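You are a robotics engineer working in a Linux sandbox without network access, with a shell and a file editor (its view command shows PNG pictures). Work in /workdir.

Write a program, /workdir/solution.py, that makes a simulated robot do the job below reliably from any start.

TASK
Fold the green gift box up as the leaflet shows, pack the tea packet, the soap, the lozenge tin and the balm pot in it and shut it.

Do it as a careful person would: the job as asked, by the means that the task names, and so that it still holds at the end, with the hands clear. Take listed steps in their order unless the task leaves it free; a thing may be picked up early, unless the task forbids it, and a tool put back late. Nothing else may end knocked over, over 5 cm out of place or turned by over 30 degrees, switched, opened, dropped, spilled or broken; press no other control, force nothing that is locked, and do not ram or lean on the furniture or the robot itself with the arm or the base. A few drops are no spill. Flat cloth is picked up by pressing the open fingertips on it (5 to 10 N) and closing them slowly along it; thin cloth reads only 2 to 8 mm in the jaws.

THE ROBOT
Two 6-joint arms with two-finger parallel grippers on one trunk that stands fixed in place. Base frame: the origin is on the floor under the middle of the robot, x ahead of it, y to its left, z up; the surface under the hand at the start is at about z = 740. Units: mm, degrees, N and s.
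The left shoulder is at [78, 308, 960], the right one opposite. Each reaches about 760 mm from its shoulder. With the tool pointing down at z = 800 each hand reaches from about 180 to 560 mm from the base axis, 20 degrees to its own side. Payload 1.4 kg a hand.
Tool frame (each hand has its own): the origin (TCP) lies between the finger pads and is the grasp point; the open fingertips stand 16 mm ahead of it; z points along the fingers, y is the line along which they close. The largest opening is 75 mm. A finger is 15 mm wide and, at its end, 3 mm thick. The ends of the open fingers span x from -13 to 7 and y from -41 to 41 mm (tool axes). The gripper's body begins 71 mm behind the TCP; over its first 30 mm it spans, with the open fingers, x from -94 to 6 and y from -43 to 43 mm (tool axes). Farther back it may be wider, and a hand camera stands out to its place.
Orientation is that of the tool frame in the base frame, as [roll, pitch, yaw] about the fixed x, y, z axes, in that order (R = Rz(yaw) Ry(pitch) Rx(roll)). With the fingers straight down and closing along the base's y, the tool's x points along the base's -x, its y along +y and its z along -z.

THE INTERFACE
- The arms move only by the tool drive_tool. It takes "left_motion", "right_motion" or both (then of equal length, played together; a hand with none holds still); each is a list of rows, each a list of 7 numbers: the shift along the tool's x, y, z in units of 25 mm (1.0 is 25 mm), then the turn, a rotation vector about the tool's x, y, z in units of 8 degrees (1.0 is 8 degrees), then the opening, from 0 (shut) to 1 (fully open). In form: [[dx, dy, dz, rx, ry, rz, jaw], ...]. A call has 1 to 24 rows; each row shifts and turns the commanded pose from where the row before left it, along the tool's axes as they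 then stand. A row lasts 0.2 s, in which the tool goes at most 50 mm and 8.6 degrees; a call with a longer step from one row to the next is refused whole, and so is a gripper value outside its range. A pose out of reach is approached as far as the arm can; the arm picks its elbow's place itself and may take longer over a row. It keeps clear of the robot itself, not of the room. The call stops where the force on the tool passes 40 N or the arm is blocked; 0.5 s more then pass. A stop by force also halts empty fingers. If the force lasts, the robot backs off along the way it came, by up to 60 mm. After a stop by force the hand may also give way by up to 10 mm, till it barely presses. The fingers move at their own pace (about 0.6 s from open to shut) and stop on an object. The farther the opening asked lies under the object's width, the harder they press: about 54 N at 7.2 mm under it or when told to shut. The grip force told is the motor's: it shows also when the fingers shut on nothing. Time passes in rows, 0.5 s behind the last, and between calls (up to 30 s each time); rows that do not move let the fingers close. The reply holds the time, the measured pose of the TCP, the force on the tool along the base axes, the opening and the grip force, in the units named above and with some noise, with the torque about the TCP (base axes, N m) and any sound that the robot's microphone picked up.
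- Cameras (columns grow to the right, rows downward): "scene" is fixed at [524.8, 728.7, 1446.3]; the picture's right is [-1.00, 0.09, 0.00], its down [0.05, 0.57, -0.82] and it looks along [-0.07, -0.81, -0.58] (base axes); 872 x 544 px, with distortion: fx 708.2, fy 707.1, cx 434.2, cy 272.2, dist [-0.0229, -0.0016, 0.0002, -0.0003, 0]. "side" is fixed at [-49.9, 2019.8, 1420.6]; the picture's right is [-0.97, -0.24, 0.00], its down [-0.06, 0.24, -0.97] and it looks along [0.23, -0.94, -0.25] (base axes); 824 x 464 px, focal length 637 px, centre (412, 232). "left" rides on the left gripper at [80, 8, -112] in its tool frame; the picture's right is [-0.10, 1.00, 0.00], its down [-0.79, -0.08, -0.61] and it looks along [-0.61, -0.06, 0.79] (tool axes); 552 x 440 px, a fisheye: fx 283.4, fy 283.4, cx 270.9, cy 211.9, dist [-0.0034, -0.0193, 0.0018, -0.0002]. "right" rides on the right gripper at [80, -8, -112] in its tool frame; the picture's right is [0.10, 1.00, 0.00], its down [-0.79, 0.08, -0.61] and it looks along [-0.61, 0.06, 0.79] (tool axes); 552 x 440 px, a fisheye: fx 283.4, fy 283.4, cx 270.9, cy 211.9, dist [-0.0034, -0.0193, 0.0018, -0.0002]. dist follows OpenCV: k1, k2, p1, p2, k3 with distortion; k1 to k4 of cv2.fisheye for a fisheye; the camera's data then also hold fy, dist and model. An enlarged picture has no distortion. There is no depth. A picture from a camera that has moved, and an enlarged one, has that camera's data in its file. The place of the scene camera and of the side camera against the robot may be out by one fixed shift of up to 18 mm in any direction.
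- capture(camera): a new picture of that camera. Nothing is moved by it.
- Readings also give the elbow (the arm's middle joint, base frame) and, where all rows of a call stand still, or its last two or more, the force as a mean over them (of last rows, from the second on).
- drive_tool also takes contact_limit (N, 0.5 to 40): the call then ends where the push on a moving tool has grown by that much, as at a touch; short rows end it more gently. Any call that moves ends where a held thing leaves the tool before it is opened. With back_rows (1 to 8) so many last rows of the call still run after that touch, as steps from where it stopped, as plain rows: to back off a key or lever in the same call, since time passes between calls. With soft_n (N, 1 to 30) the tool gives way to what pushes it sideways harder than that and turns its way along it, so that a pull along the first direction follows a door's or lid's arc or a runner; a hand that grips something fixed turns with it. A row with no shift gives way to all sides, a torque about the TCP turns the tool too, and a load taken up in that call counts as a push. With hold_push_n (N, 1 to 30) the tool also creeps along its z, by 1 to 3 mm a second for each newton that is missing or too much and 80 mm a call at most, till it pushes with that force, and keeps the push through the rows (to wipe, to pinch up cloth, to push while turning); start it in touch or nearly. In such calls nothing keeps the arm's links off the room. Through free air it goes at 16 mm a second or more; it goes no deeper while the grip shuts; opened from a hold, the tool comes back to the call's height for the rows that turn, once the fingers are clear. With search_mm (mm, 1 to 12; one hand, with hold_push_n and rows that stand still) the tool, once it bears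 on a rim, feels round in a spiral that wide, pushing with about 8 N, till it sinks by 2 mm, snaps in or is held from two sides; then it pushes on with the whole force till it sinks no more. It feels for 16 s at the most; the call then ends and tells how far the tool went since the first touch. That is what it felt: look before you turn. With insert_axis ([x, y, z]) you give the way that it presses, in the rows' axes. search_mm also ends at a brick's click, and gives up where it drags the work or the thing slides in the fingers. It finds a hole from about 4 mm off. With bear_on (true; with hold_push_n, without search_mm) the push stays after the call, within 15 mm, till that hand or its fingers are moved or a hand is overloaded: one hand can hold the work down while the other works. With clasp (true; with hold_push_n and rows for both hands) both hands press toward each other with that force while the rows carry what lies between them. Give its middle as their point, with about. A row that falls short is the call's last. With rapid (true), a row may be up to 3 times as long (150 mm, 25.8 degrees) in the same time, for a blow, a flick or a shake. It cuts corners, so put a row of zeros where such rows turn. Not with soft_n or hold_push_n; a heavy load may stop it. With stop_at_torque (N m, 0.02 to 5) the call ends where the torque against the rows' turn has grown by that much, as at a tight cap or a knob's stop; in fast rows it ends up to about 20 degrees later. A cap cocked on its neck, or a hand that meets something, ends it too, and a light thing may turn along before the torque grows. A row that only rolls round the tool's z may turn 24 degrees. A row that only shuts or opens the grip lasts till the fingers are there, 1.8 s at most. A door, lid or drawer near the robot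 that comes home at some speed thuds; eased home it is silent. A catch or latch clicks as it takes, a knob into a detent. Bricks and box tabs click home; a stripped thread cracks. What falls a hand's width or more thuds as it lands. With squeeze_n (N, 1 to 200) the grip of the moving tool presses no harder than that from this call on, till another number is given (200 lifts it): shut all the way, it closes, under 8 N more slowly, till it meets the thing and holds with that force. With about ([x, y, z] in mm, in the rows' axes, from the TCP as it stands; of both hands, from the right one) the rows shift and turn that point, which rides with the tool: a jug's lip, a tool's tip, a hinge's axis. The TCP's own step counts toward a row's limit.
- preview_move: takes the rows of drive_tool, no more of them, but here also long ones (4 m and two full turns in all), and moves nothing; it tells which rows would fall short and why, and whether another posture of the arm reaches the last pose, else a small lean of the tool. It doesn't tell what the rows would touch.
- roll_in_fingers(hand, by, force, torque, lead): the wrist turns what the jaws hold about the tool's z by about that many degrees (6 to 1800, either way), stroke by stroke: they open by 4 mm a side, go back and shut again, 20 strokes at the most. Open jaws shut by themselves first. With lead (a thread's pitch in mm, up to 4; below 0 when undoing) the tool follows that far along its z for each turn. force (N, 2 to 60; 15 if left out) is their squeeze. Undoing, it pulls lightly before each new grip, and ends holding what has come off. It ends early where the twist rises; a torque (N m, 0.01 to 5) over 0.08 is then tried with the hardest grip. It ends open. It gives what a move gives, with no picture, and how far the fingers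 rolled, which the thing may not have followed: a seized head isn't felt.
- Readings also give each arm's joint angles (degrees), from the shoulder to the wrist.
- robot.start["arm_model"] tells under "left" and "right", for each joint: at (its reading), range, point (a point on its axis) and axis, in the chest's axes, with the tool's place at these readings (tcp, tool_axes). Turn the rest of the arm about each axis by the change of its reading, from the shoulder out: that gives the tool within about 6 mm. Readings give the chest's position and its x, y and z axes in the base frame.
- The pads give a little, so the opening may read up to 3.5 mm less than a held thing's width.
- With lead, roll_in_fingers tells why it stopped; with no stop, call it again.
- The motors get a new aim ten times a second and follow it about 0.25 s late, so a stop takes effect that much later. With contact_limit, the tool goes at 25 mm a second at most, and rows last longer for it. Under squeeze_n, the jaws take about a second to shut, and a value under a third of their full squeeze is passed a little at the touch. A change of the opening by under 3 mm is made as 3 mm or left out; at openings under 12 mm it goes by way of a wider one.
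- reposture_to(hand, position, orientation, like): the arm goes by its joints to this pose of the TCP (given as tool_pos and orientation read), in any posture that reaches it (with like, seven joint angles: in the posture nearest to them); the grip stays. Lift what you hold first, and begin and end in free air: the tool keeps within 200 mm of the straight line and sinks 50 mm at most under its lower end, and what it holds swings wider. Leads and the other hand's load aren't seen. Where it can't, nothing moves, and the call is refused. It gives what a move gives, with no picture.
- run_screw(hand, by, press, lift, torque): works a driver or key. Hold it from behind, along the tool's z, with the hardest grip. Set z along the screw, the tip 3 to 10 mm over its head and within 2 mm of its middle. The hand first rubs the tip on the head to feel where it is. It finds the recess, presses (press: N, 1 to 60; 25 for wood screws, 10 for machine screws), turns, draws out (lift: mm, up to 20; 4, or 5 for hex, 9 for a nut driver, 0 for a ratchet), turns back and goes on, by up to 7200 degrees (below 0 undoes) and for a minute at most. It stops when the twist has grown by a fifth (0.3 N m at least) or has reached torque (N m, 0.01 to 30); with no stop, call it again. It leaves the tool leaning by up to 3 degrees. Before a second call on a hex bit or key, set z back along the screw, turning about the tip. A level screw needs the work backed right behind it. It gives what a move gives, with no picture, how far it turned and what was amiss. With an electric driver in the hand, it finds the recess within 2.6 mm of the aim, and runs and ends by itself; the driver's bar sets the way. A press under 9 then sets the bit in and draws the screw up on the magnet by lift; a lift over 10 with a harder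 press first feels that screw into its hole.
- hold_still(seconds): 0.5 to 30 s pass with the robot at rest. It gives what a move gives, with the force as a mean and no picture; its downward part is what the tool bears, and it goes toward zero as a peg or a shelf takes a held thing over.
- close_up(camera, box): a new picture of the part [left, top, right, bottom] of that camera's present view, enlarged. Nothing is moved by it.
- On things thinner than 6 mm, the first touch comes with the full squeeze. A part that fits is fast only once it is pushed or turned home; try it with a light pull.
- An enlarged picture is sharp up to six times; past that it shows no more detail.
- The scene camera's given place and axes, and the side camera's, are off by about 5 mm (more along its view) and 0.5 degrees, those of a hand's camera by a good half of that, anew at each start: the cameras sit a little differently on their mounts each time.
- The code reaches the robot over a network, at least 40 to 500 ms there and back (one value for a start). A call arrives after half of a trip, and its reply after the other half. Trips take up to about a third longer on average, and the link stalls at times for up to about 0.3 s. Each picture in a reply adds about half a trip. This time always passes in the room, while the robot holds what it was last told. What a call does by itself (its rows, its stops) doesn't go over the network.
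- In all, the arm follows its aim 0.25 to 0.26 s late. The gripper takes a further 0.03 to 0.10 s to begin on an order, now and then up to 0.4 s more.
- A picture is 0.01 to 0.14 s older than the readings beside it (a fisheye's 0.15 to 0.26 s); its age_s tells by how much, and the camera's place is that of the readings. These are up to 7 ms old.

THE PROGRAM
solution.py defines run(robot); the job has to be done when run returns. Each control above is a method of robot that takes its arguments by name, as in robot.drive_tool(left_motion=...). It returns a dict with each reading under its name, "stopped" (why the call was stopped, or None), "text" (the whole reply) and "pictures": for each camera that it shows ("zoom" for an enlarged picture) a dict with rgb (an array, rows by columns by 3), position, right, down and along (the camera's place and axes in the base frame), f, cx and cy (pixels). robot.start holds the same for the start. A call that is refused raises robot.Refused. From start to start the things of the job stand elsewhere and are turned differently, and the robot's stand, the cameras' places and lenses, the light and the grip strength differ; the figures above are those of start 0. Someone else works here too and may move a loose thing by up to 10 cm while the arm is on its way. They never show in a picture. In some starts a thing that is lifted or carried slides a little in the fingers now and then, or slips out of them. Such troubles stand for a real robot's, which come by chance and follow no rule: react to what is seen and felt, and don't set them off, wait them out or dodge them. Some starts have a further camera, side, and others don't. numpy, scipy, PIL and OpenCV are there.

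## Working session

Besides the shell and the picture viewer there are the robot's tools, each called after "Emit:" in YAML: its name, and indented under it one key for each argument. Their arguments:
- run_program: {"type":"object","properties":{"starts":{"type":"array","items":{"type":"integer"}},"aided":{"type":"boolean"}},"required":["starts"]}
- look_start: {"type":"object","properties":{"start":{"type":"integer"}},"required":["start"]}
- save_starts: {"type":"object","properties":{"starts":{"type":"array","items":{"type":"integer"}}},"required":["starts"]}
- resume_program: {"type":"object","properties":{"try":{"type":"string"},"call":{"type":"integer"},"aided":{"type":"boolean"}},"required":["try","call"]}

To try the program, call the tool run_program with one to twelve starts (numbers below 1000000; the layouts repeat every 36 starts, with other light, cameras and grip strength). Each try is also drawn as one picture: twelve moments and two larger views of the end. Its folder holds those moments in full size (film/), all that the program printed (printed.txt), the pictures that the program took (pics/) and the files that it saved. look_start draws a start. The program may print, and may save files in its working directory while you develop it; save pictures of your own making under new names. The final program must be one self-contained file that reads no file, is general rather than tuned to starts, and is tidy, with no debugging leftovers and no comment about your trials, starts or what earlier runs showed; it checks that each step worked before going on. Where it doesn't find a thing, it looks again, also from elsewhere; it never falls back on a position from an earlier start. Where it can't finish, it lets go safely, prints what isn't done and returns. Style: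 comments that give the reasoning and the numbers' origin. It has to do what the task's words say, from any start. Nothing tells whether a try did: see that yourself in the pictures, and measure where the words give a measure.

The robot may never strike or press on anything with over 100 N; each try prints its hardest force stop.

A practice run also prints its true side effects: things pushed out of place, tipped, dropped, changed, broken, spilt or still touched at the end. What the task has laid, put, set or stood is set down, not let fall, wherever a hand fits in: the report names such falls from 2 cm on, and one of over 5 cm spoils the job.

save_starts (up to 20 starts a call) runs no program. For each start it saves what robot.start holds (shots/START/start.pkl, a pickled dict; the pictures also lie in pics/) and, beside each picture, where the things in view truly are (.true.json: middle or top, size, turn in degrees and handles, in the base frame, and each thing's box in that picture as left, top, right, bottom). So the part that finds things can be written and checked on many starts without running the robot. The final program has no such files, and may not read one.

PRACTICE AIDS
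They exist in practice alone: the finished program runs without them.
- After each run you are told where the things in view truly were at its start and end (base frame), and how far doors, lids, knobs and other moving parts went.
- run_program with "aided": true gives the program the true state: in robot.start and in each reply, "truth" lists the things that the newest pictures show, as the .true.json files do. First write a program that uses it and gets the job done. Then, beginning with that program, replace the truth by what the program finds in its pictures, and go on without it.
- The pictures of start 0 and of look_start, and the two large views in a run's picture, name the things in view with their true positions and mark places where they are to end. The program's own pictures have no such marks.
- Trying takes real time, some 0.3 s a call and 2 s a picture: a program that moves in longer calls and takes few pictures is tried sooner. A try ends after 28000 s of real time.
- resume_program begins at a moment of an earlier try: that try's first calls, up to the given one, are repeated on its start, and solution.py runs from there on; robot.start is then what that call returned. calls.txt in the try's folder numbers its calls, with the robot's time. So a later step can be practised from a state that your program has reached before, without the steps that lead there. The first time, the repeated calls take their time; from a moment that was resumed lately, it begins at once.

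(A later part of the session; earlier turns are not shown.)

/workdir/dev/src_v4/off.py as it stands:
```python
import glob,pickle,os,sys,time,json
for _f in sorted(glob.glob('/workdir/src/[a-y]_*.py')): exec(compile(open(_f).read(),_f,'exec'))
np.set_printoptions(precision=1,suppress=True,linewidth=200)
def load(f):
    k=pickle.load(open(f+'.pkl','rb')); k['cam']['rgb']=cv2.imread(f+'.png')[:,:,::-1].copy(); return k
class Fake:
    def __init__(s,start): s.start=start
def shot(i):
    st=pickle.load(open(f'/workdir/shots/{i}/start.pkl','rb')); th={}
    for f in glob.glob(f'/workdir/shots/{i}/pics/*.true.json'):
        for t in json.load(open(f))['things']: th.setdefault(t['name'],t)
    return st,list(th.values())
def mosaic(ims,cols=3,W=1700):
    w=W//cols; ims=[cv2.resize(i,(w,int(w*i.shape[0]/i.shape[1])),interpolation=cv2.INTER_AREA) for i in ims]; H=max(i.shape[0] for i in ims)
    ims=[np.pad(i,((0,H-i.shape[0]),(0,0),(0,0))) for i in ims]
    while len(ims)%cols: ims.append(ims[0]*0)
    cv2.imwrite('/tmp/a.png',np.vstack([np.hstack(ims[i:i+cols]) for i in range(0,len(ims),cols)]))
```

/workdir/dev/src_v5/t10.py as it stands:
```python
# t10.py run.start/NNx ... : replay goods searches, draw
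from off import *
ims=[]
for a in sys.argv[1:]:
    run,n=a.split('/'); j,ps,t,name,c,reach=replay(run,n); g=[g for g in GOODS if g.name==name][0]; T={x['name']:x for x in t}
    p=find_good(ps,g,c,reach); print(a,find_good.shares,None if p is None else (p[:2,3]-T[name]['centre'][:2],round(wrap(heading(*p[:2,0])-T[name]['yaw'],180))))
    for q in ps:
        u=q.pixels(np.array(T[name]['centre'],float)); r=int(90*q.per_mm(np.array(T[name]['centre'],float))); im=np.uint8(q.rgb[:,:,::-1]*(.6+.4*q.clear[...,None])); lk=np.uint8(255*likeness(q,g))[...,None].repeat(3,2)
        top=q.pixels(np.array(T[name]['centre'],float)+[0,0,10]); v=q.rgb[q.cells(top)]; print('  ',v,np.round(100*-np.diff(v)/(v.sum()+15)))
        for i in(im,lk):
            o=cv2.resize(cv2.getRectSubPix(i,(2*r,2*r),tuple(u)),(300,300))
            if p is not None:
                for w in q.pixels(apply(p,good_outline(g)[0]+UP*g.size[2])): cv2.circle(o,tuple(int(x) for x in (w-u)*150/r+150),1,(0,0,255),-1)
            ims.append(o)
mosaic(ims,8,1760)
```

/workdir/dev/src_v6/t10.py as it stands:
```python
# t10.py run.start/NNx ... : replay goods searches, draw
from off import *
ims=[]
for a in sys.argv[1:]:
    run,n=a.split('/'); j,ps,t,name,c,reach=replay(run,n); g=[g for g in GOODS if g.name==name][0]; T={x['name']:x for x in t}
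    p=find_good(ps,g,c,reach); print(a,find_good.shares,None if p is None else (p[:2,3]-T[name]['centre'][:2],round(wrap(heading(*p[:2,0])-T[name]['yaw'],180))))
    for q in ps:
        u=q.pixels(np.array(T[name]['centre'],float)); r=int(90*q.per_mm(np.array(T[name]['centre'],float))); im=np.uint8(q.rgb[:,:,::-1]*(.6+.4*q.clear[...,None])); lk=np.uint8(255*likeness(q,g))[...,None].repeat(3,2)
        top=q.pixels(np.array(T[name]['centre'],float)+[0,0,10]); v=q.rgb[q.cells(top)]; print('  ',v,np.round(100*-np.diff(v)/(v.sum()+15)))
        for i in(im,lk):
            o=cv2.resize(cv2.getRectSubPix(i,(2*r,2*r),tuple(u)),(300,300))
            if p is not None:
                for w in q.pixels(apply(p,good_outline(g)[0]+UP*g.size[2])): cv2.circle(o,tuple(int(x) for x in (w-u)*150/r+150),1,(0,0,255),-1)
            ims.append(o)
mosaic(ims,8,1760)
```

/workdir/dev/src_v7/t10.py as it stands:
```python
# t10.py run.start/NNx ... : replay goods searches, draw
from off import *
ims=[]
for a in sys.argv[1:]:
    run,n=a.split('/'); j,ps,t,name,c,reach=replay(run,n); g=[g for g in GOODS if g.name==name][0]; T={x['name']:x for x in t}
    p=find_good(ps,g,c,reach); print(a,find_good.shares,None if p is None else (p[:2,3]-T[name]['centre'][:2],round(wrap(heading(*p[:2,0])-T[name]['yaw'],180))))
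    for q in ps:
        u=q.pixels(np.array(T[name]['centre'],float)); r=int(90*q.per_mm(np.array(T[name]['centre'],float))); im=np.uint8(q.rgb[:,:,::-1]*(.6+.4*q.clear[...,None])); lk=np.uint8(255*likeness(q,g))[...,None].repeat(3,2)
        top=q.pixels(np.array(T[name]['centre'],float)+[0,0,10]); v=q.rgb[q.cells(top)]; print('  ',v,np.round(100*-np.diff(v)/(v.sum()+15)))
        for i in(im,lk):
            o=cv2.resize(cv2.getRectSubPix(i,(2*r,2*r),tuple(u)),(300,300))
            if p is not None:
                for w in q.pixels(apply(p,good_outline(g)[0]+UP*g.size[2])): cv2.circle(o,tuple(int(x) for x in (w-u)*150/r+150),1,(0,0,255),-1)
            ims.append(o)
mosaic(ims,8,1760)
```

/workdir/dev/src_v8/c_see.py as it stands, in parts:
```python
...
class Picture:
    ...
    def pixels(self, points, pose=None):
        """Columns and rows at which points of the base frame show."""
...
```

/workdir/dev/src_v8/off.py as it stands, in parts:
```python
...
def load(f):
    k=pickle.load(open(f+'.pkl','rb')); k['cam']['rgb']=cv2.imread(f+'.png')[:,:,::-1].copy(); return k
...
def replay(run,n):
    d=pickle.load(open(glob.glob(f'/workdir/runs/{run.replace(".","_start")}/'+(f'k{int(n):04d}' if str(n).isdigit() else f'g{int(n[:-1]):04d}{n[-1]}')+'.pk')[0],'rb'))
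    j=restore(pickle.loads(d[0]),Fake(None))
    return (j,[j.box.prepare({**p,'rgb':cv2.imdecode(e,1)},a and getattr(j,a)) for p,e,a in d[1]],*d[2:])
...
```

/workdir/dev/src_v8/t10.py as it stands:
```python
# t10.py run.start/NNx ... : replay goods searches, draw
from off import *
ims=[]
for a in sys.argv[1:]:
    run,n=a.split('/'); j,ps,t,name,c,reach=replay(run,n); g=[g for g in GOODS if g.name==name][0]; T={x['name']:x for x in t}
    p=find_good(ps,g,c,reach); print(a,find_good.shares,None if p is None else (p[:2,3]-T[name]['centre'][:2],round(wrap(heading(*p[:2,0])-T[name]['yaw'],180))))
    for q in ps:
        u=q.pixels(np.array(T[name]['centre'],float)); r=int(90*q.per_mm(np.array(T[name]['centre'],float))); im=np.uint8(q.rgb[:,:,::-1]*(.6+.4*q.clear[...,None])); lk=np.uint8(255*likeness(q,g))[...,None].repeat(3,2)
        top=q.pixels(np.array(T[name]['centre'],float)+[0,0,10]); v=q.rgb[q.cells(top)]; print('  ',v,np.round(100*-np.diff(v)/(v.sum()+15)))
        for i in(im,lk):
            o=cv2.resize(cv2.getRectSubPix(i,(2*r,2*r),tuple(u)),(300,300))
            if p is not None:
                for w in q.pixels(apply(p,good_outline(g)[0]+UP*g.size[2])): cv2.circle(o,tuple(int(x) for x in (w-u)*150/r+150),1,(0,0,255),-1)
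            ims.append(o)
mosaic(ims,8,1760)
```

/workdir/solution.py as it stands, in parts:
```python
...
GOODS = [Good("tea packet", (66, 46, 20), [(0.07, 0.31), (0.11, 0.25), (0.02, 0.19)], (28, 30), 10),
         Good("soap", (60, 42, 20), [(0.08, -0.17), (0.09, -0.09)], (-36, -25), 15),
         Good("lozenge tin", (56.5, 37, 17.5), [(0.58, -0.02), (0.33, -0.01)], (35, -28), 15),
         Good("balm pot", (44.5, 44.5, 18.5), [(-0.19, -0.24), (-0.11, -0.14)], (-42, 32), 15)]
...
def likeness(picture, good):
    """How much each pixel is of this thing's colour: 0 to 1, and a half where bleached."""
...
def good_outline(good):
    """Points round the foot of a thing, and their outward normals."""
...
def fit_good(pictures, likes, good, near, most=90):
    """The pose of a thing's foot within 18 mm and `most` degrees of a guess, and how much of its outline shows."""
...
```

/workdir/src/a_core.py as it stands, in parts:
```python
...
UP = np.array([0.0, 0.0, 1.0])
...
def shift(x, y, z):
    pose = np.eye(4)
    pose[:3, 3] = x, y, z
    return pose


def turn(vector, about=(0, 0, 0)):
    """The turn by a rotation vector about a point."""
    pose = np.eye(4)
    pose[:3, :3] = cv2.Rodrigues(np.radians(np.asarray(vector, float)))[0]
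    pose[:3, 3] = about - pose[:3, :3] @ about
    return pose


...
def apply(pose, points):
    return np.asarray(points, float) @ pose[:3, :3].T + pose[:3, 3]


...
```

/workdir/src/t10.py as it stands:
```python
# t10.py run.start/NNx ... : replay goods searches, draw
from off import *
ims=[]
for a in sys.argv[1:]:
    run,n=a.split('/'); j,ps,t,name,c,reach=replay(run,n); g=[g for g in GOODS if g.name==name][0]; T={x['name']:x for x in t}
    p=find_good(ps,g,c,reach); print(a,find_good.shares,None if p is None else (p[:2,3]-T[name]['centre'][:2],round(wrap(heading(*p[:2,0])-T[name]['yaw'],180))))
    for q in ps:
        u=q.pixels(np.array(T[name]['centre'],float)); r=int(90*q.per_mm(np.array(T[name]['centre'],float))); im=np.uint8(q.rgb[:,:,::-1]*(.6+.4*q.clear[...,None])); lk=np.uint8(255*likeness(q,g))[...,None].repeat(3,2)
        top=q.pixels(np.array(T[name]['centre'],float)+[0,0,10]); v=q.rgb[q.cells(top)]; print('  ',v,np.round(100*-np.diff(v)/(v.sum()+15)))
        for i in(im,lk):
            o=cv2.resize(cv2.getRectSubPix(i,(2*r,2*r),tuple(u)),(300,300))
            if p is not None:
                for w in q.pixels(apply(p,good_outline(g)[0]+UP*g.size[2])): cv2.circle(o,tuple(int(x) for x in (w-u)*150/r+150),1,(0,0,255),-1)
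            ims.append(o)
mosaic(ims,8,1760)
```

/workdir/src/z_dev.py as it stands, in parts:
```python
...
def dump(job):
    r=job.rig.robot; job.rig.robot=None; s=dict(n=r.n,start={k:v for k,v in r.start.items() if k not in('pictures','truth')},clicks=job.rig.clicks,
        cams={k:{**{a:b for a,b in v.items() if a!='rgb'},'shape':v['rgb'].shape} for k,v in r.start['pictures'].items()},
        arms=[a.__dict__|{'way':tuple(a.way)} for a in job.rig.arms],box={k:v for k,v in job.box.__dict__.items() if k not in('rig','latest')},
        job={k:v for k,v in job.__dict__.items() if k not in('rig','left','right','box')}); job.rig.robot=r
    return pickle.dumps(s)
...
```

```bash
cd /workdir/src && cat c_see.py
```

```text
# --------------------------------------------------------------------------
# Pictures
# --------------------------------------------------------------------------

# One open finger's outline in its hand's picture, as lines in tool axes with the
# number of points to take on each; averaged from pictures of both hands.
FINGER_LINES = [((6.7, 57.3, -45.7), (6.1, 44.2, -12.9), 10),
                ((6.1, 44.2, -12.9), (5.5, 40.2, 12.8), 8),
                ((4.9, 39.6, 15.7), (4.3, 38.0, 15.9), 3),
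                ((2.5, 37.5, 15.9), (-7.4, 37.0, 13.7), 3),
                ((-7.4, 37.0, 13.7), (-41.1, 38.1, -28.2), 12)]


def corners(xs, ys, zs):
    return [(x, y, z) for x in xs for y in ys for z in zs]


def hand_parts(width):
    """Corners (tool axes) of the two fingers, the gripper's body and the wrist."""
    fingers = [corners((-9, 6), (s * width / 2, s * (width / 2 + 3)), [16])
               + corners((-62, 7), (s * width / 2, s * (width / 2 + 23)), (-54, -70)) for s in (1, -1)]
    return [np.array(part, float) for part in (
        *fingers, corners((-100, 7), (-62, 62), (-70, -90)),
        corners((-85, 0), (-42, 42), (-90, -260)))]


class Picture:
    """A picture and its lens. `pose` is the camera's as given, until it is corrected."""

    DIRECTIONS = 12   # edge directions told apart

    def __init__(self, data, arm=None):
        self.data, self.arm = data, arm
        self.rgb = np.asarray(data["rgb"], np.float32)
        self.given = frame(data["right"], data["down"], data["along"], data["position"])
        self.pose = self.given
        self.clear = np.ones(self.rgb.shape[:2], np.uint8)   # 0 where the robot is in the way
        self.green = cv2.GaussianBlur(self.rgb[..., 1] - self.rgb[..., 0], (0, 0), 0.6)
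        # The card has a fifth to a third more green than red; wood has less.
        self.card = ((self.green > 0.14 * self.rgb[..., 1] + 2)
                     & (self.rgb[..., 1] > 0.95 * self.rgb[..., 2]))

    def pixels(self, points, pose=None):
        """Columns and rows at which points of the base frame show."""
        pose = self.pose if pose is None else pose
        x, y, z = np.moveaxis((points - pose[:3, 3]) @ pose[:3, :3], -1, 0)
        data = self.data
        k = data.get("dist")
        if data.get("model") == "fisheye":
            off = np.hypot(x, y) + 1e-9
            angle = np.minimum(np.arctan2(off, z), 1.7)
            scale = angle * np.polyval([*k[3::-1], 1], angle ** 2) / off
        else:
            scale = 1 / np.maximum(z, 1.0)
            if k is not None:
                scale *= np.polyval([k[1], k[0], 1], np.minimum((x * x + y * y) * scale ** 2, 2))
        return np.stack([data["f"] * x * scale + data["cx"] - 0.5,
                         data.get("fy", data["f"]) * y * scale + data["cy"] - 0.5], -1)

    def per_mm(self, points):
        return self.data["f"] / np.linalg.norm(points - self.pose[:3, 3], axis=-1)

    def edge_pixels(self, points, along, pose=None):
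        """Where edge points show, and the edges' normals in the picture."""
        at = self.pixels(points, pose)
        run = unit(self.pixels(points + 0.1 * along, pose) - at)
        return at, np.stack([-run[..., 1], run[..., 0]], -1)

    @staticmethod
    def sample(image, at):
        """The image at a grid of pixels, 0 outside it."""
        at = at.astype(np.float32)
        return cv2.remap(image, at[..., 0], at[..., 1], cv2.INTER_LINEAR)

    def cells(self, at):
        """Rows and columns for looking pixels up; what is outside goes to the border."""
        size = self.clear.shape
        return tuple(np.clip(np.round(at[..., 1 - k]), 0, size[k] - 1).astype(int) for k in (0, 1))

    def mask_robot(self, arms):
        """Mark the border and what the hands and forearms hide."""
        self.clear[:] = 1
        for arm in arms:
            pose = arm.pose
            _, points, _ = arm.chain(arm.joints + arm.offsets)
            cube = np.array(corners(*[(-35, 35)] * 3))
            links = [np.vstack([points[k] + cube, points[k + 1] + cube]) for k in (1, 2)]
            for part in [apply(pose, part) for part in hand_parts(arm.width)] + links:
                # Midpoints too, since a fisheye bends straight edges.
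                part = ((part[:, None] + part) / 2).reshape(-1, 3)
                part = part[unit(part - self.pose[:3, 3]) @ self.pose[:3, 2] > 0.1]
                if len(part) > 2:
                    cv2.fillConvexPoly(self.clear, cv2.convexHull(self.pixels(part).astype(np.int32)), 0)
        if self.data.get("model") == "fisheye":
            rows, columns = np.indices(self.clear.shape)
            # The corners beyond this radius are black.
            self.clear[np.hypot(columns - self.data["cx"], rows - self.data["cy"]) > self.data["f"]] = 0
        self.clear = cv2.erode(self.clear, np.ones((9, 9)), borderValue=0)

    def map_edges(self):
        """For each direction, every pixel's distance to where green ends that way."""
        near = np.ones((5, 5), np.uint8)
        level = np.maximum(cv2.dilate(self.green, near), 6) / (cv2.dilate(np.uint8(self.card), near) + 1e-6)
        fall = [-cv2.Sobel(self.green, cv2.CV_32F, *order) / 8 / level for order in ((1, 0), (0, 1))]
        # An edge loses at least a sixth of the green from one pixel to the next.
        edges = cv2.Canny(*(np.int16(1000 * np.clip(f, -5, 5)) for f in fall), 130, 190, L2gradient=True) > 0
        facing = heading(*fall)
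        step = 360 / self.DIRECTIONS
        self.distances = np.array([
            cv2.distanceTransform(np.uint8(~(edges & (np.abs(wrap(facing - k * step)) < step))), cv2.DIST_L2, 3)
            for k in range(self.DIRECTIONS)])

    def edge_distance(self, at, normals):
        """Distance to the nearest like edge, and whether the place can be seen."""
        direction = np.round(heading(normals[..., 0], normals[..., 1]) * self.DIRECTIONS / 360)
        cells = self.cells(at)
        return self.distances[(direction.astype(int) % self.DIRECTIONS, *cells)], self.clear[cells] > 0

    def steepest_fall(self, image, at, normals, reach):
        """Along each normal: where the image falls most, and its values before and after."""
        steps = np.arange(-reach - 1.5, reach + 1.6, 0.25)
        profile = self.sample(image, at[:, None] + normals[:, None] * steps[:, None])
        fall = cv2.blur(profile[:, 3:-9] - profile[:, 9:-3], (3, 1))
        best, rows = fall.argmax(1), np.arange(len(at))
        return steps[6:-6][best], profile[rows, best], profile[rows, best + 12]


def find_mount(picture, mount):
    """A hand camera's true place on its hand, from the outline of the open fingers.

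    None where they do not stand out dark against what lies behind them.
    """
    points, along = [], []
    for a, b, count in FINGER_LINES:
        points += [np.add(a, np.subtract(b, a) * (k + 0.5) / count) for k in range(count)]
        along += [unit(np.subtract(b, a))] * count
    points = np.vstack([points, np.multiply(points, (1, -1, 1))])
    along = np.vstack([along, np.multiply(along, (-1, 1, -1))])
    darkness, error = -picture.rgb.max(2), np.zeros(6)
    for reach in (22, 12, 6, 3, 2):
        at, normals = picture.edge_pixels(points, along, mount @ nudge(error))
        offset, inside, outside = picture.steepest_fall(darkness, at, normals, reach)
        found, sharp = at + normals * offset[:, None], outside < 1.2 * inside - 3

        def misses(values):
            miss = ((picture.pixels(points, mount @ nudge(values)) - found) * normals).sum(1)
            return np.r_[miss * sharp, values[:3] / 8, values[3:] / 0.6]

        fit = least_squares(misses, error, loss="cauchy", f_scale=max(0.5, reach / 5))
        error = fit.x
    return mount @ nudge(error) if np.mean(sharp & (np.abs(fit.fun[:-6]) < 1)) > 0.8 else None


# --------------------------------------------------------------------------
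# Following the blank, and the arms' errors along with it
# --------------------------------------------------------------------------

class Tracker:
    """A Kalman filter that is fed the blank's edges as the cameras show them.

    The hands lie up to 15 mm and 5 degrees off their readings. The blank is a
    known shape on a known plane, so every picture of it also tells about those
    errors, and they are part of the state.
    """

    PLACE = slice(0, 3)     # the base's x, y and heading
    ANGLES = slice(3, 17)   # the folds
    SCENE = slice(17, 23)   # the scene camera's shift and turn
    # For each arm: six joint offsets, six values of passing play, its footing.
    ARMS = {"left": 23, "right": 41}
    PLAY = np.array([0.2, 0.2, 0.25, 0.4, 0.4, 0.4])   # scatter between pictures, degrees

    def __init__(self, rig):
        self.rig = rig
        self.state = np.zeros(59)
        arm = np.r_[[1.0, 1.5, 2, 2, 2.5, 2], self.PLAY, [2.0] * 3, [0.4] * 3]
        self.spread = np.diag(np.r_[[20.0, 20, 4], [0.3] * 14, [12.0] * 3, [0.5] * 3, arm, arm] ** 2)
        pictures = rig.robot.start["pictures"]
        self.given_mounts = {arm.name: inv(arm.reading) @ Picture(pictures[arm.name]).given
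                             for arm in rig.arms}
        self.mounts = {}
        self.latest = []                 # the pictures last learnt from
        self.outcomes = [{}]             # sets of angles, one of which the last move has left
        self.loose = set()               # folds that have been worked on
        self.locked = set()              # folds that can no longer move
        self.watched = EDGE_IS_CUT.copy()   # the edge points in use

    @property
    def pose(self):
        return lying(*self.state[self.PLACE])

    def poses(self):
        return panel_poses(self.pose, self.state[self.ANGLES])

    def angle(self, fold):
        return self.state[3 + FOLDS.index(fold)]

    def fold_frame(self, fold):
        """Origin amid the fold, y along it, x the way its flap points when flat."""
        panel = PANELS[fold]
        return (self.poses()[NAMES.index(panel.parent)]
                @ frame(panel.out, np.cross(UP, panel.out), UP, panel.hinge))

    def forget(self, first, values, doubts):
        part = slice(first, first + len(values))
        self.state[part] = values
        self.spread[part, :] = self.spread[:, part] = 0
        self.spread[part, part] = np.diag(np.square(doubts))

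    def expect(self, fold, angle=None, doubt=3.0):
        """Say what a fold's angle should be after a move (None: as it was)."""
        if fold not in self.locked:
            self.loose.add(fold)
            doubt = min(doubt, 4) if fold == "top" else doubt   # too narrow to be searched for
            self.forget(3 + FOLDS.index(fold), [self.angle(fold) if angle is None else angle], [doubt])

    def watch_creases(self, *panels):
        """Once these panels stand, their creases may show as outlines too."""
        self.watched |= np.isin(NAMES, panels)[EDGE_OWNERS]

    def expect_place(self, pose=None, doubt=8.0):
        """Say where the base should be after a move (None: where it was)."""
        pose = self.pose if pose is None else pose
        self.forget(0, [*pose[:2, 3], heading(*pose[:2, 0])], [doubt, doubt, doubt / 3])
        for fold in self.loose - self.locked - {"top"}:   # any touch may bend a standing flap a little
            self.spread[(3 + FOLDS.index(fold),) * 2] += 4

    def place_cameras(self, *pictures):
        """Pass the state on to the arms and the pictures.

        Each picture also learns which part of the state moves its camera, and how.
        """
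        for arm in self.rig.arms:
            errors = self.state[self.ARMS[arm.name]:]
            arm.offsets, arm.footing = errors[:6] + errors[6:12], nudge(errors[12:18], WORK)
        for picture in pictures:
            arm = picture.arm
            if arm is None:
                picture.pose = nudge(self.state[self.SCENE], picture.given[:3, 3]) @ picture.given
                picture.part, picture.twists = self.SCENE, nudge_twists(picture.pose[:3, 3])
                continue
            given = self.given_mounts[arm.name]
            joints = arm.solve(picture.given @ inv(given))
            tool, points, axes = arm.chain(joints + arm.offsets)
            picture.pose = arm.footing @ tool @ self.mounts.get(arm.name, given)
            picture.part = slice(self.ARMS[arm.name], self.ARMS[arm.name] + 18)
            picture.twists = np.vstack([twists(points, axes)] * 2 + [nudge_twists(WORK)])

    def prepare(self, data, arm=None):
        picture = Picture(data, arm)
        if arm and arm.name not in self.mounts and arm.width > WIDE - 0.6:
            mount = find_mount(picture, self.given_mounts[arm.name])
            if mount is not None:
                self.mounts[arm.name] = mount
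        self.place_cameras(picture)
        picture.mask_robot(self.rig.arms)
        return picture

    def capture(self, arm=None):
        """A new picture from an arm's camera, or else from the scene camera."""
        name = arm.name if arm else "scene"
        return self.prepare(self.rig.robot.capture(camera=name)["pictures"][name], arm)

    def close_up(self, points):
        """The part of the scene camera's view that holds the points, enlarged."""
        whole = Picture(self.rig.robot.start["pictures"]["scene"])
        self.place_cameras(whole)
        at, size = whole.pixels(points), np.array(whole.clear.shape[::-1])
        low = np.clip(at.min(0) - 20, 0, size - 60)
        box = [int(v) for v in (*low, *np.clip(at.max(0) + 20, low + 50, size - 1))]
        return self.prepare(self.rig.robot.close_up(camera="scene", box=box)["pictures"]["zoom"])

    def outline(self):
        """All corners of all panels."""
        return np.vstack([apply(pose, np.c_[panel.outline, np.zeros(len(panel.outline))])
                          for pose, panel in zip(self.poses(), PANELS.values())])

    def mask_walls(self, picture, point):
        """Mark in a picture the panels whose planes part the camera from a point."""
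        for k, pose in enumerate(self.poses()):
            if np.prod(apply(inv(pose), [picture.pose[:3, 3], point])[:, 2]) < 0:
                at = picture.pixels(apply(pose, EDGE_POINTS[EDGE_OWNERS == k]))
                cv2.fillPoly(picture.clear, [np.int32(at)], 0)
        return picture

    def look(self, *arms, scene=False):
        """Take pictures and learn from them. False where they do not fit the blank."""
        pictures = [self.capture(arm) for arm in arms]
        return self.learn(pictures + [self.close_up(self.outline())] if scene else pictures)

    def edges(self, picture, chosen=True):
        return showing_edges(self.poses(), picture.pose[:3, 3], picture.data["f"], self.watched & chosen)

    def find_flat_blank(self, picture):
        """Match the flat outline to the green in a plan view. Gives the share that fits."""
        cell = 5.0
        x, y = np.meshgrid(np.arange(-250, 1150, cell), np.arange(-950, 950, cell))
        at = picture.pixels(np.stack([x, y, np.full_like(x, TABLE)], -1))
        # Green speaks for the blank, bare table against it, hidden places say nothing.
        plan = picture.sample(np.float32(np.where(picture.card, 1, -1) * picture.clear), at)
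        best = (-np.inf,)
        for yaw in range(0, 360, 3):
            stencil = np.zeros((131, 131), np.float32)
            for panel in PANELS.values():
                outline = panel.outline @ turn(UP * yaw)[:2, :2].T / cell + 65
                cv2.fillPoly(stencil, [np.int32(np.round(outline))], 1)
            _, score, _, (column, row) = cv2.minMaxLoc(cv2.matchTemplate(plan, stencil, cv2.TM_CCORR))
            best = max(best, (score / stencil.sum(), x[0, column + 65], y[row + 65, 0], yaw))
        self.forget(0, best[1:], [15, 15, 3])
        return best[0]

    def search_place(self, pictures, chosen, reach):
        """Slide and turn the model over the table to where most chosen edges agree."""
        steps = np.linspace(-1, 1, 13)
        slides = np.array(corners(steps, steps, [0.0]))
        while reach > 2:
            turns = [turn(UP * step * reach / 3, self.pose[:3, 3]) for step in steps]
            # Where the edges leave a choice, the smaller change wins.
            scores = -2 * (np.square(slides).sum(1) + np.square(steps)[:, None])
            for picture in pictures:
                points, along, _ = self.edges(picture, chosen)
                normals = picture.edge_pixels(points, along)[1]
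                slack = 1.5 + reach / 5 * picture.per_mm(points)
                for row, turned in zip(scores, turns):
                    distance, clear = picture.edge_distance(
                        picture.pixels(apply(turned, points) + reach * slides[:, None]), normals)
                    row += (np.maximum(0, 1 - distance / slack) * clear).sum(1)
            spin, slide = np.unravel_index(scores.argmax(), scores.shape)
            self.state[self.PLACE] += reach * np.r_[slides[slide, :2], steps[spin] / 3]
            reach /= 4

    def search_angle(self, pictures, k, chosen, doubt):
        """Swing fold k to where most of the chosen edges agree."""
        expected, step = self.state[3 + k], max(1.0, doubt / 8)
        best = (-np.inf, expected)
        for angle in np.arange(max(-20, expected - 3 * doubt), min(170, expected + 3 * doubt), step):
            self.state[3 + k] = angle
            score = -((angle - expected) / doubt) ** 2
            for picture in pictures:
                points, along, _ = self.edges(picture, chosen)
                distance, clear = picture.edge_distance(*picture.edge_pixels(points, along))
                slack = 1.5 + (1 + step / 2) * picture.per_mm(points)
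                score += (np.maximum(-0.2, 1 - distance / slack) * clear).sum()
            best = max(best, (score, angle))
        self.state[3 + k] = best[1]

    def measure(self, picture, reach):
        """Distances from the model's edges to the picture's (nan: none), their slopes and panels.

        The unit is a pixel, but no less than the 0.7 mm to which the model is true.
        """
        points, along, index = self.edges(picture)
        at, normals = picture.edge_pixels(points, along)
        seen = picture.clear[picture.cells(at)] > 0
        points, index, at, normals = points[seen], index[seen], at[seen], normals[seen]
        slope = np.zeros((len(points), len(self.state)))
        if not seen.any():
            return np.zeros(0), slope, index
        offset, inside, outside = picture.steepest_fall(picture.green, at, normals, reach)
        offset[(inside < 5) | (outside > 0.5 * inside)] = np.nan
        pull = np.stack([((picture.pixels(points + 0.1 * e) - at) * normals).sum(1) * 10
                         for e in np.eye(3)], 1)
        wrench = np.hstack([pull, np.cross(points, pull)])
        folds = np.array([self.fold_frame(fold) for fold in FOLDS])
        slope[:, self.PLACE] = wrench @ nudge_twists(self.pose[:3, 3])[[0, 1, 5]].T
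        slope[:, self.ANGLES] = (wrench @ twists(folds[:, :3, 3], -folds[:, :3, 1]).T
                                 * MOVED_BY[EDGE_OWNERS[index]])
        slope[:, picture.part] = -wrench @ picture.twists.T
        size = np.maximum(1, 0.7 * picture.per_mm(points))
        # In deep shade the card shows no green, so a miss there says nothing.
        telling = ~np.isnan(offset) | (picture.rgb[..., 1][picture.cells(at - 3 * normals)] > 50)
        return (offset / size)[telling], (slope / size[:, None])[telling], EDGE_OWNERS[index][telling]

    def fit(self, pictures):
        """Move the state to the pictures. Gives its new spread, and for each panel
        how many of its edge points should show and how many do."""
        self.place_cameras(*pictures)
        before, weight = self.state.copy(), np.linalg.inv(self.spread)

        # Coarse: the place from the panels that are known, then the others in turn.
        doubts = np.sqrt(self.spread.diagonal()[self.ANGLES])
        unsure = doubts > 4
        drift, camera = np.eye(len(self.state), 2), pictures[0].twists
        drift[pictures[0].part] = -(camera[:, :3] + np.cross(camera[:, 3:], self.pose[:3, 3]))[:, :2]
        reach = 3 * np.sqrt((drift.T @ self.spread @ drift).diagonal().max())
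        self.search_place(pictures, ~(MOVED_BY & unsure).any(1)[EDGE_OWNERS], max(reach, 6))
        for k in np.flatnonzero(unsure):
            unsure[k] = False
            panels = MOVED_BY[:, k] & ~(MOVED_BY & unsure & (doubts > 10)).any(1)
            self.search_angle(pictures, k, panels[EDGE_OWNERS], doubts[k])

        # Fine: Gauss-Newton steps on the distances to the edges.
        for reach in (8, 6, 4, 3, 2, 2, 2):
            offset, slope, owners = map(np.concatenate, zip(*(self.measure(p, reach) for p in pictures)))
            trust = np.nan_to_num(1 / (1 + (offset / (reach / 3)) ** 2))
            total = weight + slope.T @ (slope * trust[:, None])
            self.state += np.linalg.solve(
                total, slope.T @ np.nan_to_num(trust * offset) + weight @ (before - self.state))
            self.place_cameras(*pictures)
        return (np.linalg.inv(total), np.bincount(owners, minlength=len(NAMES)),
                np.bincount(owners, np.abs(offset) < 1.2, len(NAMES)))

    def learn(self, pictures):
        """Learn from pictures. False, with nothing changed, where they do not fit the blank."""
        for picture in pictures:
            picture.map_edges()
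            if picture.arm:
                self.forget(self.ARMS[picture.arm.name] + 6, np.zeros(6), self.PLAY)
        self.latest = pictures
        state, spread = self.state, self.spread
        best, trials = (-np.inf, state, spread), [(outcome, set()) for outcome in self.outcomes]
        self.agreement = 0, 0
        for outcome, doubted in trials:
            self.state, self.spread = state.copy(), spread.copy()
            for fold in {*outcome, *doubted}:
                self.expect(fold, outcome.get(fold), 35 if fold in doubted else 3)
            expected = self.state.copy()
            after, shown, found = self.fit(pictures)
            # One edge of a flap may line up with another by chance, so a fold
            # that is far from where it should be has to explain more.
            surprise = np.abs(self.state - expected)[self.ANGLES].max() / 4 + 2 * len(doubted)
            score = found.sum() - 0.2 * shown.sum() - surprise
            if score > best[0] and found.sum() >= max(25, 0.55 * shown.sum()):
                best = score, self.state, after
                self.agreement = int(found.sum()), int(shown.sum())
            # A panel whose edges are missing is not where it was thought to be.
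            missing = {fold for fold, n, k in zip(FOLDS, shown[1:], found[1:])
                       if n >= 8 and k < 0.45 * n} & self.loose - self.locked
            if missing - doubted and found.sum() > 0.3 * shown.sum():
                trials.append((outcome, doubted | missing))
        score, self.state, self.spread = best
        self.place_cameras(*pictures)
        if score > -np.inf:
            self.outcomes = [{}]
        return score > -np.inf
```

```bash
cd /workdir/src && python3 t10.py 075.72/21s 075.72/575s 075.76/564s 075.76/591l 075.76/611l 075.76/615l 075.76/652l 075.76/663l; ./l2 075.76 560 652
```

```text
075.72/21s [0.22, 0.22, 0.2, 0.14, 0.14, 0.12, 0.17, 0.18, 0.19] None
   [252. 252. 252.] [-0. -0.]
   [176. 171. 170.] [1. 0.]
075.72/575s [0.21, 0.23, 0.22, 0.2, 0.16, 0.19, 0.14, 0.11, 0.17] None
   [255. 254. 255.] [ 0. -0.]
   [36. 29. 26.] [7. 3.]
075.76/564s [0.22, 0.23, 0.26, 0.25, 0.26, 0.11] (array([-14. ,  10.7]), -1)
   [251. 229. 254.] [ 3. -3.]
   [255. 251. 252.] [ 1. -0.]
075.76/591l [0.86, 0.67, 0.49] (array([-14. ,  -0.6]), 0)
   [138.  74.  74.] [21. -0.]
   [255. 254. 253.] [0. 0.]
075.76/611l [0.3, 0.24, 0.24] None
   [255. 255. 252.] [-0.  0.]
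   [242. 156. 150.] [15.  1.]
075.76/615l [0.23, 0.27, 0.23] (array([-3.4,  2.4]), 0)
   [237. 185. 179.] [8. 1.]
   [233. 150. 142.] [15.  1.]
075.76/652l [0.24, 0.21, 0.22] None
   [254. 239. 236.] [2. 0.]
   [238. 155. 153.] [15.  0.]
075.76/663l [0.25, 0.25, 0.21, 0.28, 0.27, 0.22, 0.1, 0.1, 0.12] (array([-5.7,  3.6]), -1)
   [217. 122. 119.] [20.  1.]
   [255. 187. 180.] [11.  1.]

== 075_start76
561  look tea packet 30 [0.75, 0.77, 0.24] [-8.8  2.8] 0
564  look soap 30 [0.22, 0.23, 0.26, 0.26, 0.27, 0.11] [-14.   10.7] -2 ERR
576  look r  141/176 409 -160 177  
585  look r  140/164 408 -160 177  
587  look soap 30 [0.59, 0.65, 0.23] [-7.2  3.4] 2
561 pack soap | 417 -163 177
591  look lozenge tin 30 [0.86, 0.67, 0.49] [-14.   -0.6] 0
603  look l  216/251 409 -161 177  
609  look l  241/248 410 -160 177  
611  look lozenge tin 30 [0.35, 0.28, 0.24] [-2.4 13.7] 0
587 pack lozenge tin | 417 -163 177
615  look lozenge tin 30 [0.24, 0.27, 0.24] [-3.   2.3] 0
611 pack lozenge tin !! the lozenge tin is not between the fingers
627  look rs  437/502 407 -161 177  
631  look lozenge tin 380 [0.23, 0.22, 0.24, 0.28, 0.26, 0.22, 0.21, 0.2, 0.19] [-6.   3.7] -2
635  look lozenge tin 30 [0.25, 0.19, 0.22] [-5.3  8.4] -2
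627 pack lozenge tin !! the lozenge tin is not between the fingers
644  look rs  434/501 407 -161 177  
648  look lozenge tin 380 [0.19, 0.18, 0.19, 0.28, 0.26, 0.21, 0.21, 0.22, 0.23] [-6.   3.7] -2
652  look lozenge tin 30 [0.24, 0.21, 0.22] FAILED
644 pack lozenge tin !! the lozenge tin is not where it was
TROUBLE it did not come right in 6 tries
end 689 1129.3 real 1889
```

View /tmp/a.png

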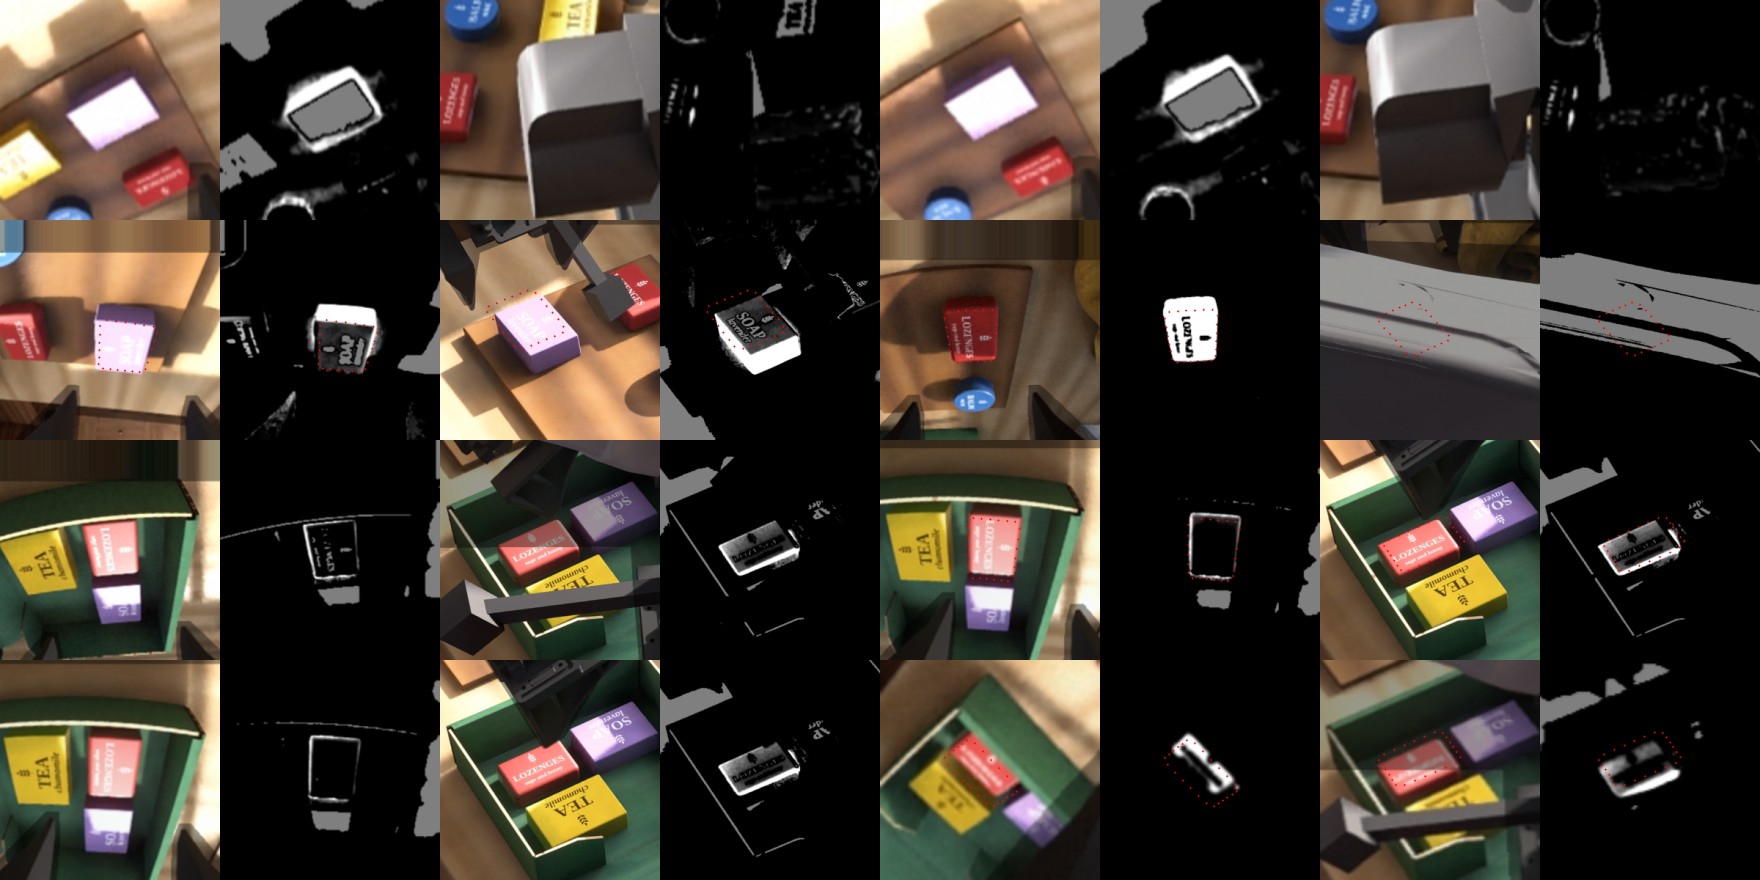

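```bash
cd /workdir/src && nproc && free -g | head -2; ls ../runs/*/g0*.pk | wc -l; ls ../runs/*/g0*.pk | cut -d/ -f3 | cut -d_ -f1 | uniq -c | tr '\n' ' '; cat t9.py t18.py; sed -n 1,32p y_draw.py
```

```text
2
               total        used        free      shared  buff/cache   available
Mem:               3           0           3           0           0           3
613
     24 051      26 056      17 058       1 059      17 060      25 061      61 065      95 069      86 071     160 073     101 075 # t9.py runprefix... : replay all saved looks whose prior was sane, list the wrong ones
from off import *
import multiprocessing as mp
cv2.setNumThreads(1)
def fmt(a): return ' '.join(f'{SHORT[f]}:{v:.0f}' for f,v in a.items())
def errs(b,truth):
    ta=true_angles(truth); tb=true_box(truth); d={f:b.angle(f)-v for f,v in ta.items()}
    if 'top' in d and 'inner' in d: d['inner']+=d['top']
    else: d.pop('inner',0)
    d.pop('top',0)
    return d,(0 if tb is None else max(np.hypot(*(b.state[:2]-tb[:2]))/3,abs(wrap(b.state[2]-tb[2]))*3))
def one(f):
    run=f.split('/')[-2].replace('_start','.'); n=int(f[-7:-3]); j,p,t=replay(run,n); b=j.box
    if not t: return
    d0,_=errs(b,t); sd=np.sqrt(b.spread.diagonal())
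    if any(abs(v)>14+3*sd[3+FOLDS.index(k)] for k,v in d0.items()): return
    if os.environ.get('HARD') and sd[3:17].max()<4.5 and sd[0]<7: return
    b.loose|={f for f in FOLDS if b.angle(f)>8}
    exec(os.environ.get('X',''))
    ok=b.learn(p); d,e=errs(b,t); bad={k:v for k,v in d.items() if abs(v)>9}
    return run,n,ok,b.agreement,bad,e,np.abs(list(d.values()) or [0]).clip(0,10).mean()
if __name__=='__main__':
    fs=[f for a in sys.argv[1:] for f in sorted(glob.glob(f'/workdir/runs/{a.replace(".","_start")}'+('' if '.' in a else '*')+'/k*.pk'))]; t0=time.time()
    R=[r for r in mp.Pool(2).map(one,fs,4) if r]
    for r in R:
        if not r[2] or r[4] or r[5]>9: print(f'{r[0]}/{r[1]}'+' FAIL'*(not r[2]),fmt(r[4]),'PLACE'*int(r[5]>9),end='; ')
    print('\n',len(R),'mean err %.3f'%np.mean([r[6] for r in R]),'share %.3f'%np.mean([r[3][0]/r[3][1] for r in R if r[2]]),round(time.time()-t0),'s')
# the last picture before each grip: fit and depth by scale
from off import *
ims=[]
for a in sys.argv[1:]:
  for d in sorted(glob.glob('/workdir/runs/'+a.replace('.','_start')+('' if '.' in a else '*'))):
    pics=[(f,json.load(open(f))) for f in sorted(glob.glob(d+'/pics/*_[lr]*.json')) if 'true' not in f]
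    for f in sorted(glob.glob(d+'/g0*.pk')):
        j,ps,t,name,centre,reach=replay(d.split('/')[-1],f.split('/')[-1][1:-3]); g=[x for x in GOODS if x.name==name][0]; arm=ps[0].arm
        if reach!=30 or np.linalg.norm(centre-j.at(*g.place,HALF))<.01: continue
        seen=find_good(ps,g,centre,reach)
        if seen is None: continue
        k=int(np.argmin([np.linalg.norm(np.subtract(c['position'],ps[0].data['position'])) for _,c in pics]))+1
        pf,c=pics[k]; data={**ps[0].data,**{x:c[x] for x in('position','right','down','along')},'rgb':cv2.imread(pf[:-4]+'png')[:,:,::-1]}
        arm.joints=arm.solve(Picture(data).given@inv(j.box.given_mounts[arm.name])); p=j.box.prepare(data,arm); tilt=round(acos(-arm.pose[2,2]))
        foot,_=pick_turn(g,seen,arm,tilt); j.box.mask_walls(p,foot[:3,3]+10*UP); like=likeness(p,g); most=24*(g.size[0]>g.size[1])
        fit,sh=fit_good([p],[like],g,foot,most); ray=fit[:3,3]+10*UP-p.pose[:3,3]; ray/=ray[2]
        dz=np.arange(-15,16,2.5); sc=np.array([fit_good([p],[like],g,shift(*ray*z)@fit,most/4)[1] for z in dz]); w=np.maximum(0,sc-sc.max()+.06); z=w@dz/w.sum()
        n=int(f.split('/')[-1][1:5]); held='-'
        for kf in sorted(glob.glob(d+'/[kg]0*.pk'),key=lambda f:f.split('/')[-1][1:5]):
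            if n+4<int(kf.split('/')[-1][1:5])<n+28:
                tt=pickle.load(open(kf,'rb'))[2]; b=true_box(tt); x=[x for x in tt if x['name']==name]
                if x and b is not None:
                    q=apply(inv(lying(*b)),x[0]['centre'])
                    if q[2]<30: held='%d'%((q[0]-g.place[0])*np.sign((lying(*b)[:3,0]@ -restore(pickle.loads(pickle.load(open(kf,'rb'))[0]),Fake(None)).rig.arms[arm.name=='right'].pose[:3,0]))); break
        print(d[-2:],n,name[:4],arm.name[0],tilt,'lev%d'%(foot[2,3]-740),'%.2f'%sh,'moved%d'%(inv(foot)@fit)[0,3],'scale dx %.0f'%(ray@fit[:3,0]*z),'true dx',held,end=' | ')
        im=np.uint8(p.rgb[:,:,::-1]).copy(); im=cv2.resize(im,None,fx=2,fy=2); o=good_outline(g)[0]
        for u in p.pixels(apply(fit,np.vstack([o,o+UP*g.size[2]]))): cv2.circle(im,tuple(np.int32(u*2+.5).tolist()),1,(0,255,0),-1)
        u,v=np.int32(p.pixels(fit[:3,3]+10*UP)*2); im=im[max(0,v-130):v+130,max(0,u-150):u+150].copy(); cv2.putText(im,f'{d[-2:]} {n} {held}',(2,16),0,.6,(0,255,255),2)
        if held=='-' or abs(int(held))>8: ims.append(im)
    print()
mosaic(ims,6,1680)
def overlay(tr, pic, scale=1.5):
    im=cv2.resize(np.uint8(pic.rgb[:,:,::-1]),None,fx=scale,fy=scale,interpolation=cv2.INTER_CUBIC).copy()
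    cs,_=cv2.findContours(pic.clear,cv2.RETR_LIST,cv2.CHAIN_APPROX_SIMPLE)
    cv2.drawContours(im,[np.int32(c*scale) for c in cs],-1,(255,128,0),1)
    p,al,_=tr.edges(pic); at,n=pic.edge_pixels(p,al)
    if not hasattr(pic,'distances'): pic.map_edges()
    d,seen=pic.edge_distance(at,n)
    if seen.any():
        off,i,o=pic.steepest_fall(pic.green,at[seen],n[seen],2); ok=(i>5)&(o<.5*i)&(np.abs(off)<1.2)
        for u,k in zip(at[seen],ok): cv2.circle(im,tuple(int(v) for v in (u+.5)*scale),2,(0,255,255) if k else (0,0,255),-1)
    return im
TRUE={'front':'front wall','top':'wall top','inner':'inner wall','back':'back wall','tuck':'lid flap','right wing':'right lid wing','left wing':'left lid wing'}
SHORT={f:(''.join(w[0] for w in f.split()) if ' ' in f else f[:3]) for f in FOLDS}
def true_box(truth):
    th={t['name']:t for t in truth}; b=th.get('green gift box')
    if b is None: return None
    A=[(0,0)];B=[b['centre'][:2]]
    for n,p in [('front wall',(0,-75.6)),('right side',(86.3,0)),('left side',(-86.3,0)),('back wall',(0,75.6))]:
        if 'green gift box '+n in th: A.append(p); B.append(th['green gift box '+n]['pivot'][:2])
    A=np.array(A,float);B=np.array(B,float); a=A-A.mean(0); bb=B-B.mean(0)
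    y0=np.radians(b['yaw']); w=15000
    yaw=np.degrees(np.arctan2((a[:,0]*bb[:,1]-a[:,1]*bb[:,0]).sum()+w*np.sin(y0),(a*bb).sum()+w*np.cos(y0)))
    return np.r_[B.mean(0)-turn(UP*yaw)[:2,:2]@A.mean(0),yaw%360]
def true_angles(truth):
    th={t['name']:t for t in truth}
    return {f:th['green gift box '+TRUE.get(f,f)]['now'] for f in FOLDS if 'green gift box '+TRUE.get(f,f) in th}
def restore(s,robot):
    robot.start={**s['start'],'pictures':{k:{**v,'rgb':np.zeros(v['shape'],'u1')} for k,v in s['cams'].items()}}
    job=Job(robot)
    for a,d in zip(job.rig.arms,s['arms']): a.__dict__.update(d); a.way=Way(*a.way)
    job.box.__dict__.update(s['box']); job.__dict__.update(s['job']); job.rig.clicks=s.get('clicks',0); job.packed=set(job.packed)
    return job
```

```bash
cd /workdir/src && cat > t19.py <<'E'
# gather colour samples of goods and background
from off import *
import multiprocessing as mp
cv2.setNumThreads(1)
def one(f):
    try: j,ps,t,name,c,reach=replay(f.split('/')[-2],f.split('/')[-1][1:-3])
    except Exception as e: return []
    if not t: return []
    T={x['name']:x for x in t}; out=[]; rng=np.random.default_rng(0)
    for q in ps:
        allm=np.zeros_like(q.clear); rgb=cv2.GaussianBlur(q.rgb,(0,0),.7); ring=allm.copy()
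        for k,g in enumerate(GOODS):
            if g.name not in T: continue
            x=T[g.name]; pose=shift(*x['centre'][:2],x['centre'][2]-10)@turn(UP*x['yaw']); o=good_outline(g)[0]
            if g.name==name:
                pose,sh=fit_good([q],[likeness(q,g)],g,pose,4)
            def sil(s,m):
                pts=np.vstack([o,o+UP*g.size[2]]); pts=(pts-10*UP)*s+10*UP; cv2.fillConvexPoly(m,cv2.convexHull(np.int32(q.pixels(apply(pose,pts)))),1); return m
            sil(1.4 if g.name==name else 2,allm)
            if g.name==name and sh>.17:
                v=rgb[(sil(.8,q.clear*0)*q.clear)>0]; sil(6,ring)
                if len(v)>100: out.append((k,v[rng.integers(len(v),size=200)]))
        v=rgb[(q.clear*(1-allm)*ring)>0]
        if len(v)>100 and all(g.name in T for g in GOODS): out.append((4,v[rng.integers(len(v),size=600)]))
    return out
fs=sorted(glob.glob('/workdir/runs/0[67]*/g0*.pk'))
R=[x for r in mp.Pool(2).map(one,fs,4) for x in r]
pickle.dump(R,open('/tmp/col.pk','wb')); print(np.bincount([k for k,_ in R]))
E
time python3 t19.py
cat > /tmp/p.py <<'E'
import pickle,numpy as np,cv2
R=pickle.load(open('/tmp/col.pk','rb')); cols=[(0,220,220),(220,0,220),(0,0,255),(255,120,0),(90,150,90)]
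rows=[]
for lo,hi in((0,50),(50,120),(120,200),(200,245),(245,256)):
  ims=[]
  for ks in([0,1,2,3],[4]):
    im=np.zeros((340,340,3))
    for k in ks:
        v=np.vstack([x for c,x in R if c==k]); n=len(v); v=v[(v.max(1)>=lo)&(v.max(1)<hi)]; t=-np.diff(v)/(v.sum(1,keepdims=True)+15)
        H=np.histogram2d(-t[:,1],t[:,0],170,[[-.5,.5],[-.35,.65]])[0].repeat(2,0).repeat(2,1); im+=np.clip(np.log1p(H*5e4/n)/4,0,1)[...,None]*cols[k]
    im[170,:]+=50; im[:,119]+=50; im[::34,17::34]=255; im[0]=im[:,0]=255; ims.append(im)
  rows.append(np.vstack(ims))
cv2.imwrite('/tmp/a.png',np.hstack(rows).clip(0,255).astype('u1'))
E
python3 /tmp/p.py
```

```text
[207 227 311 229 985]
real	0m47.915s
user	1m29.316s
sys	0m4.626s
```

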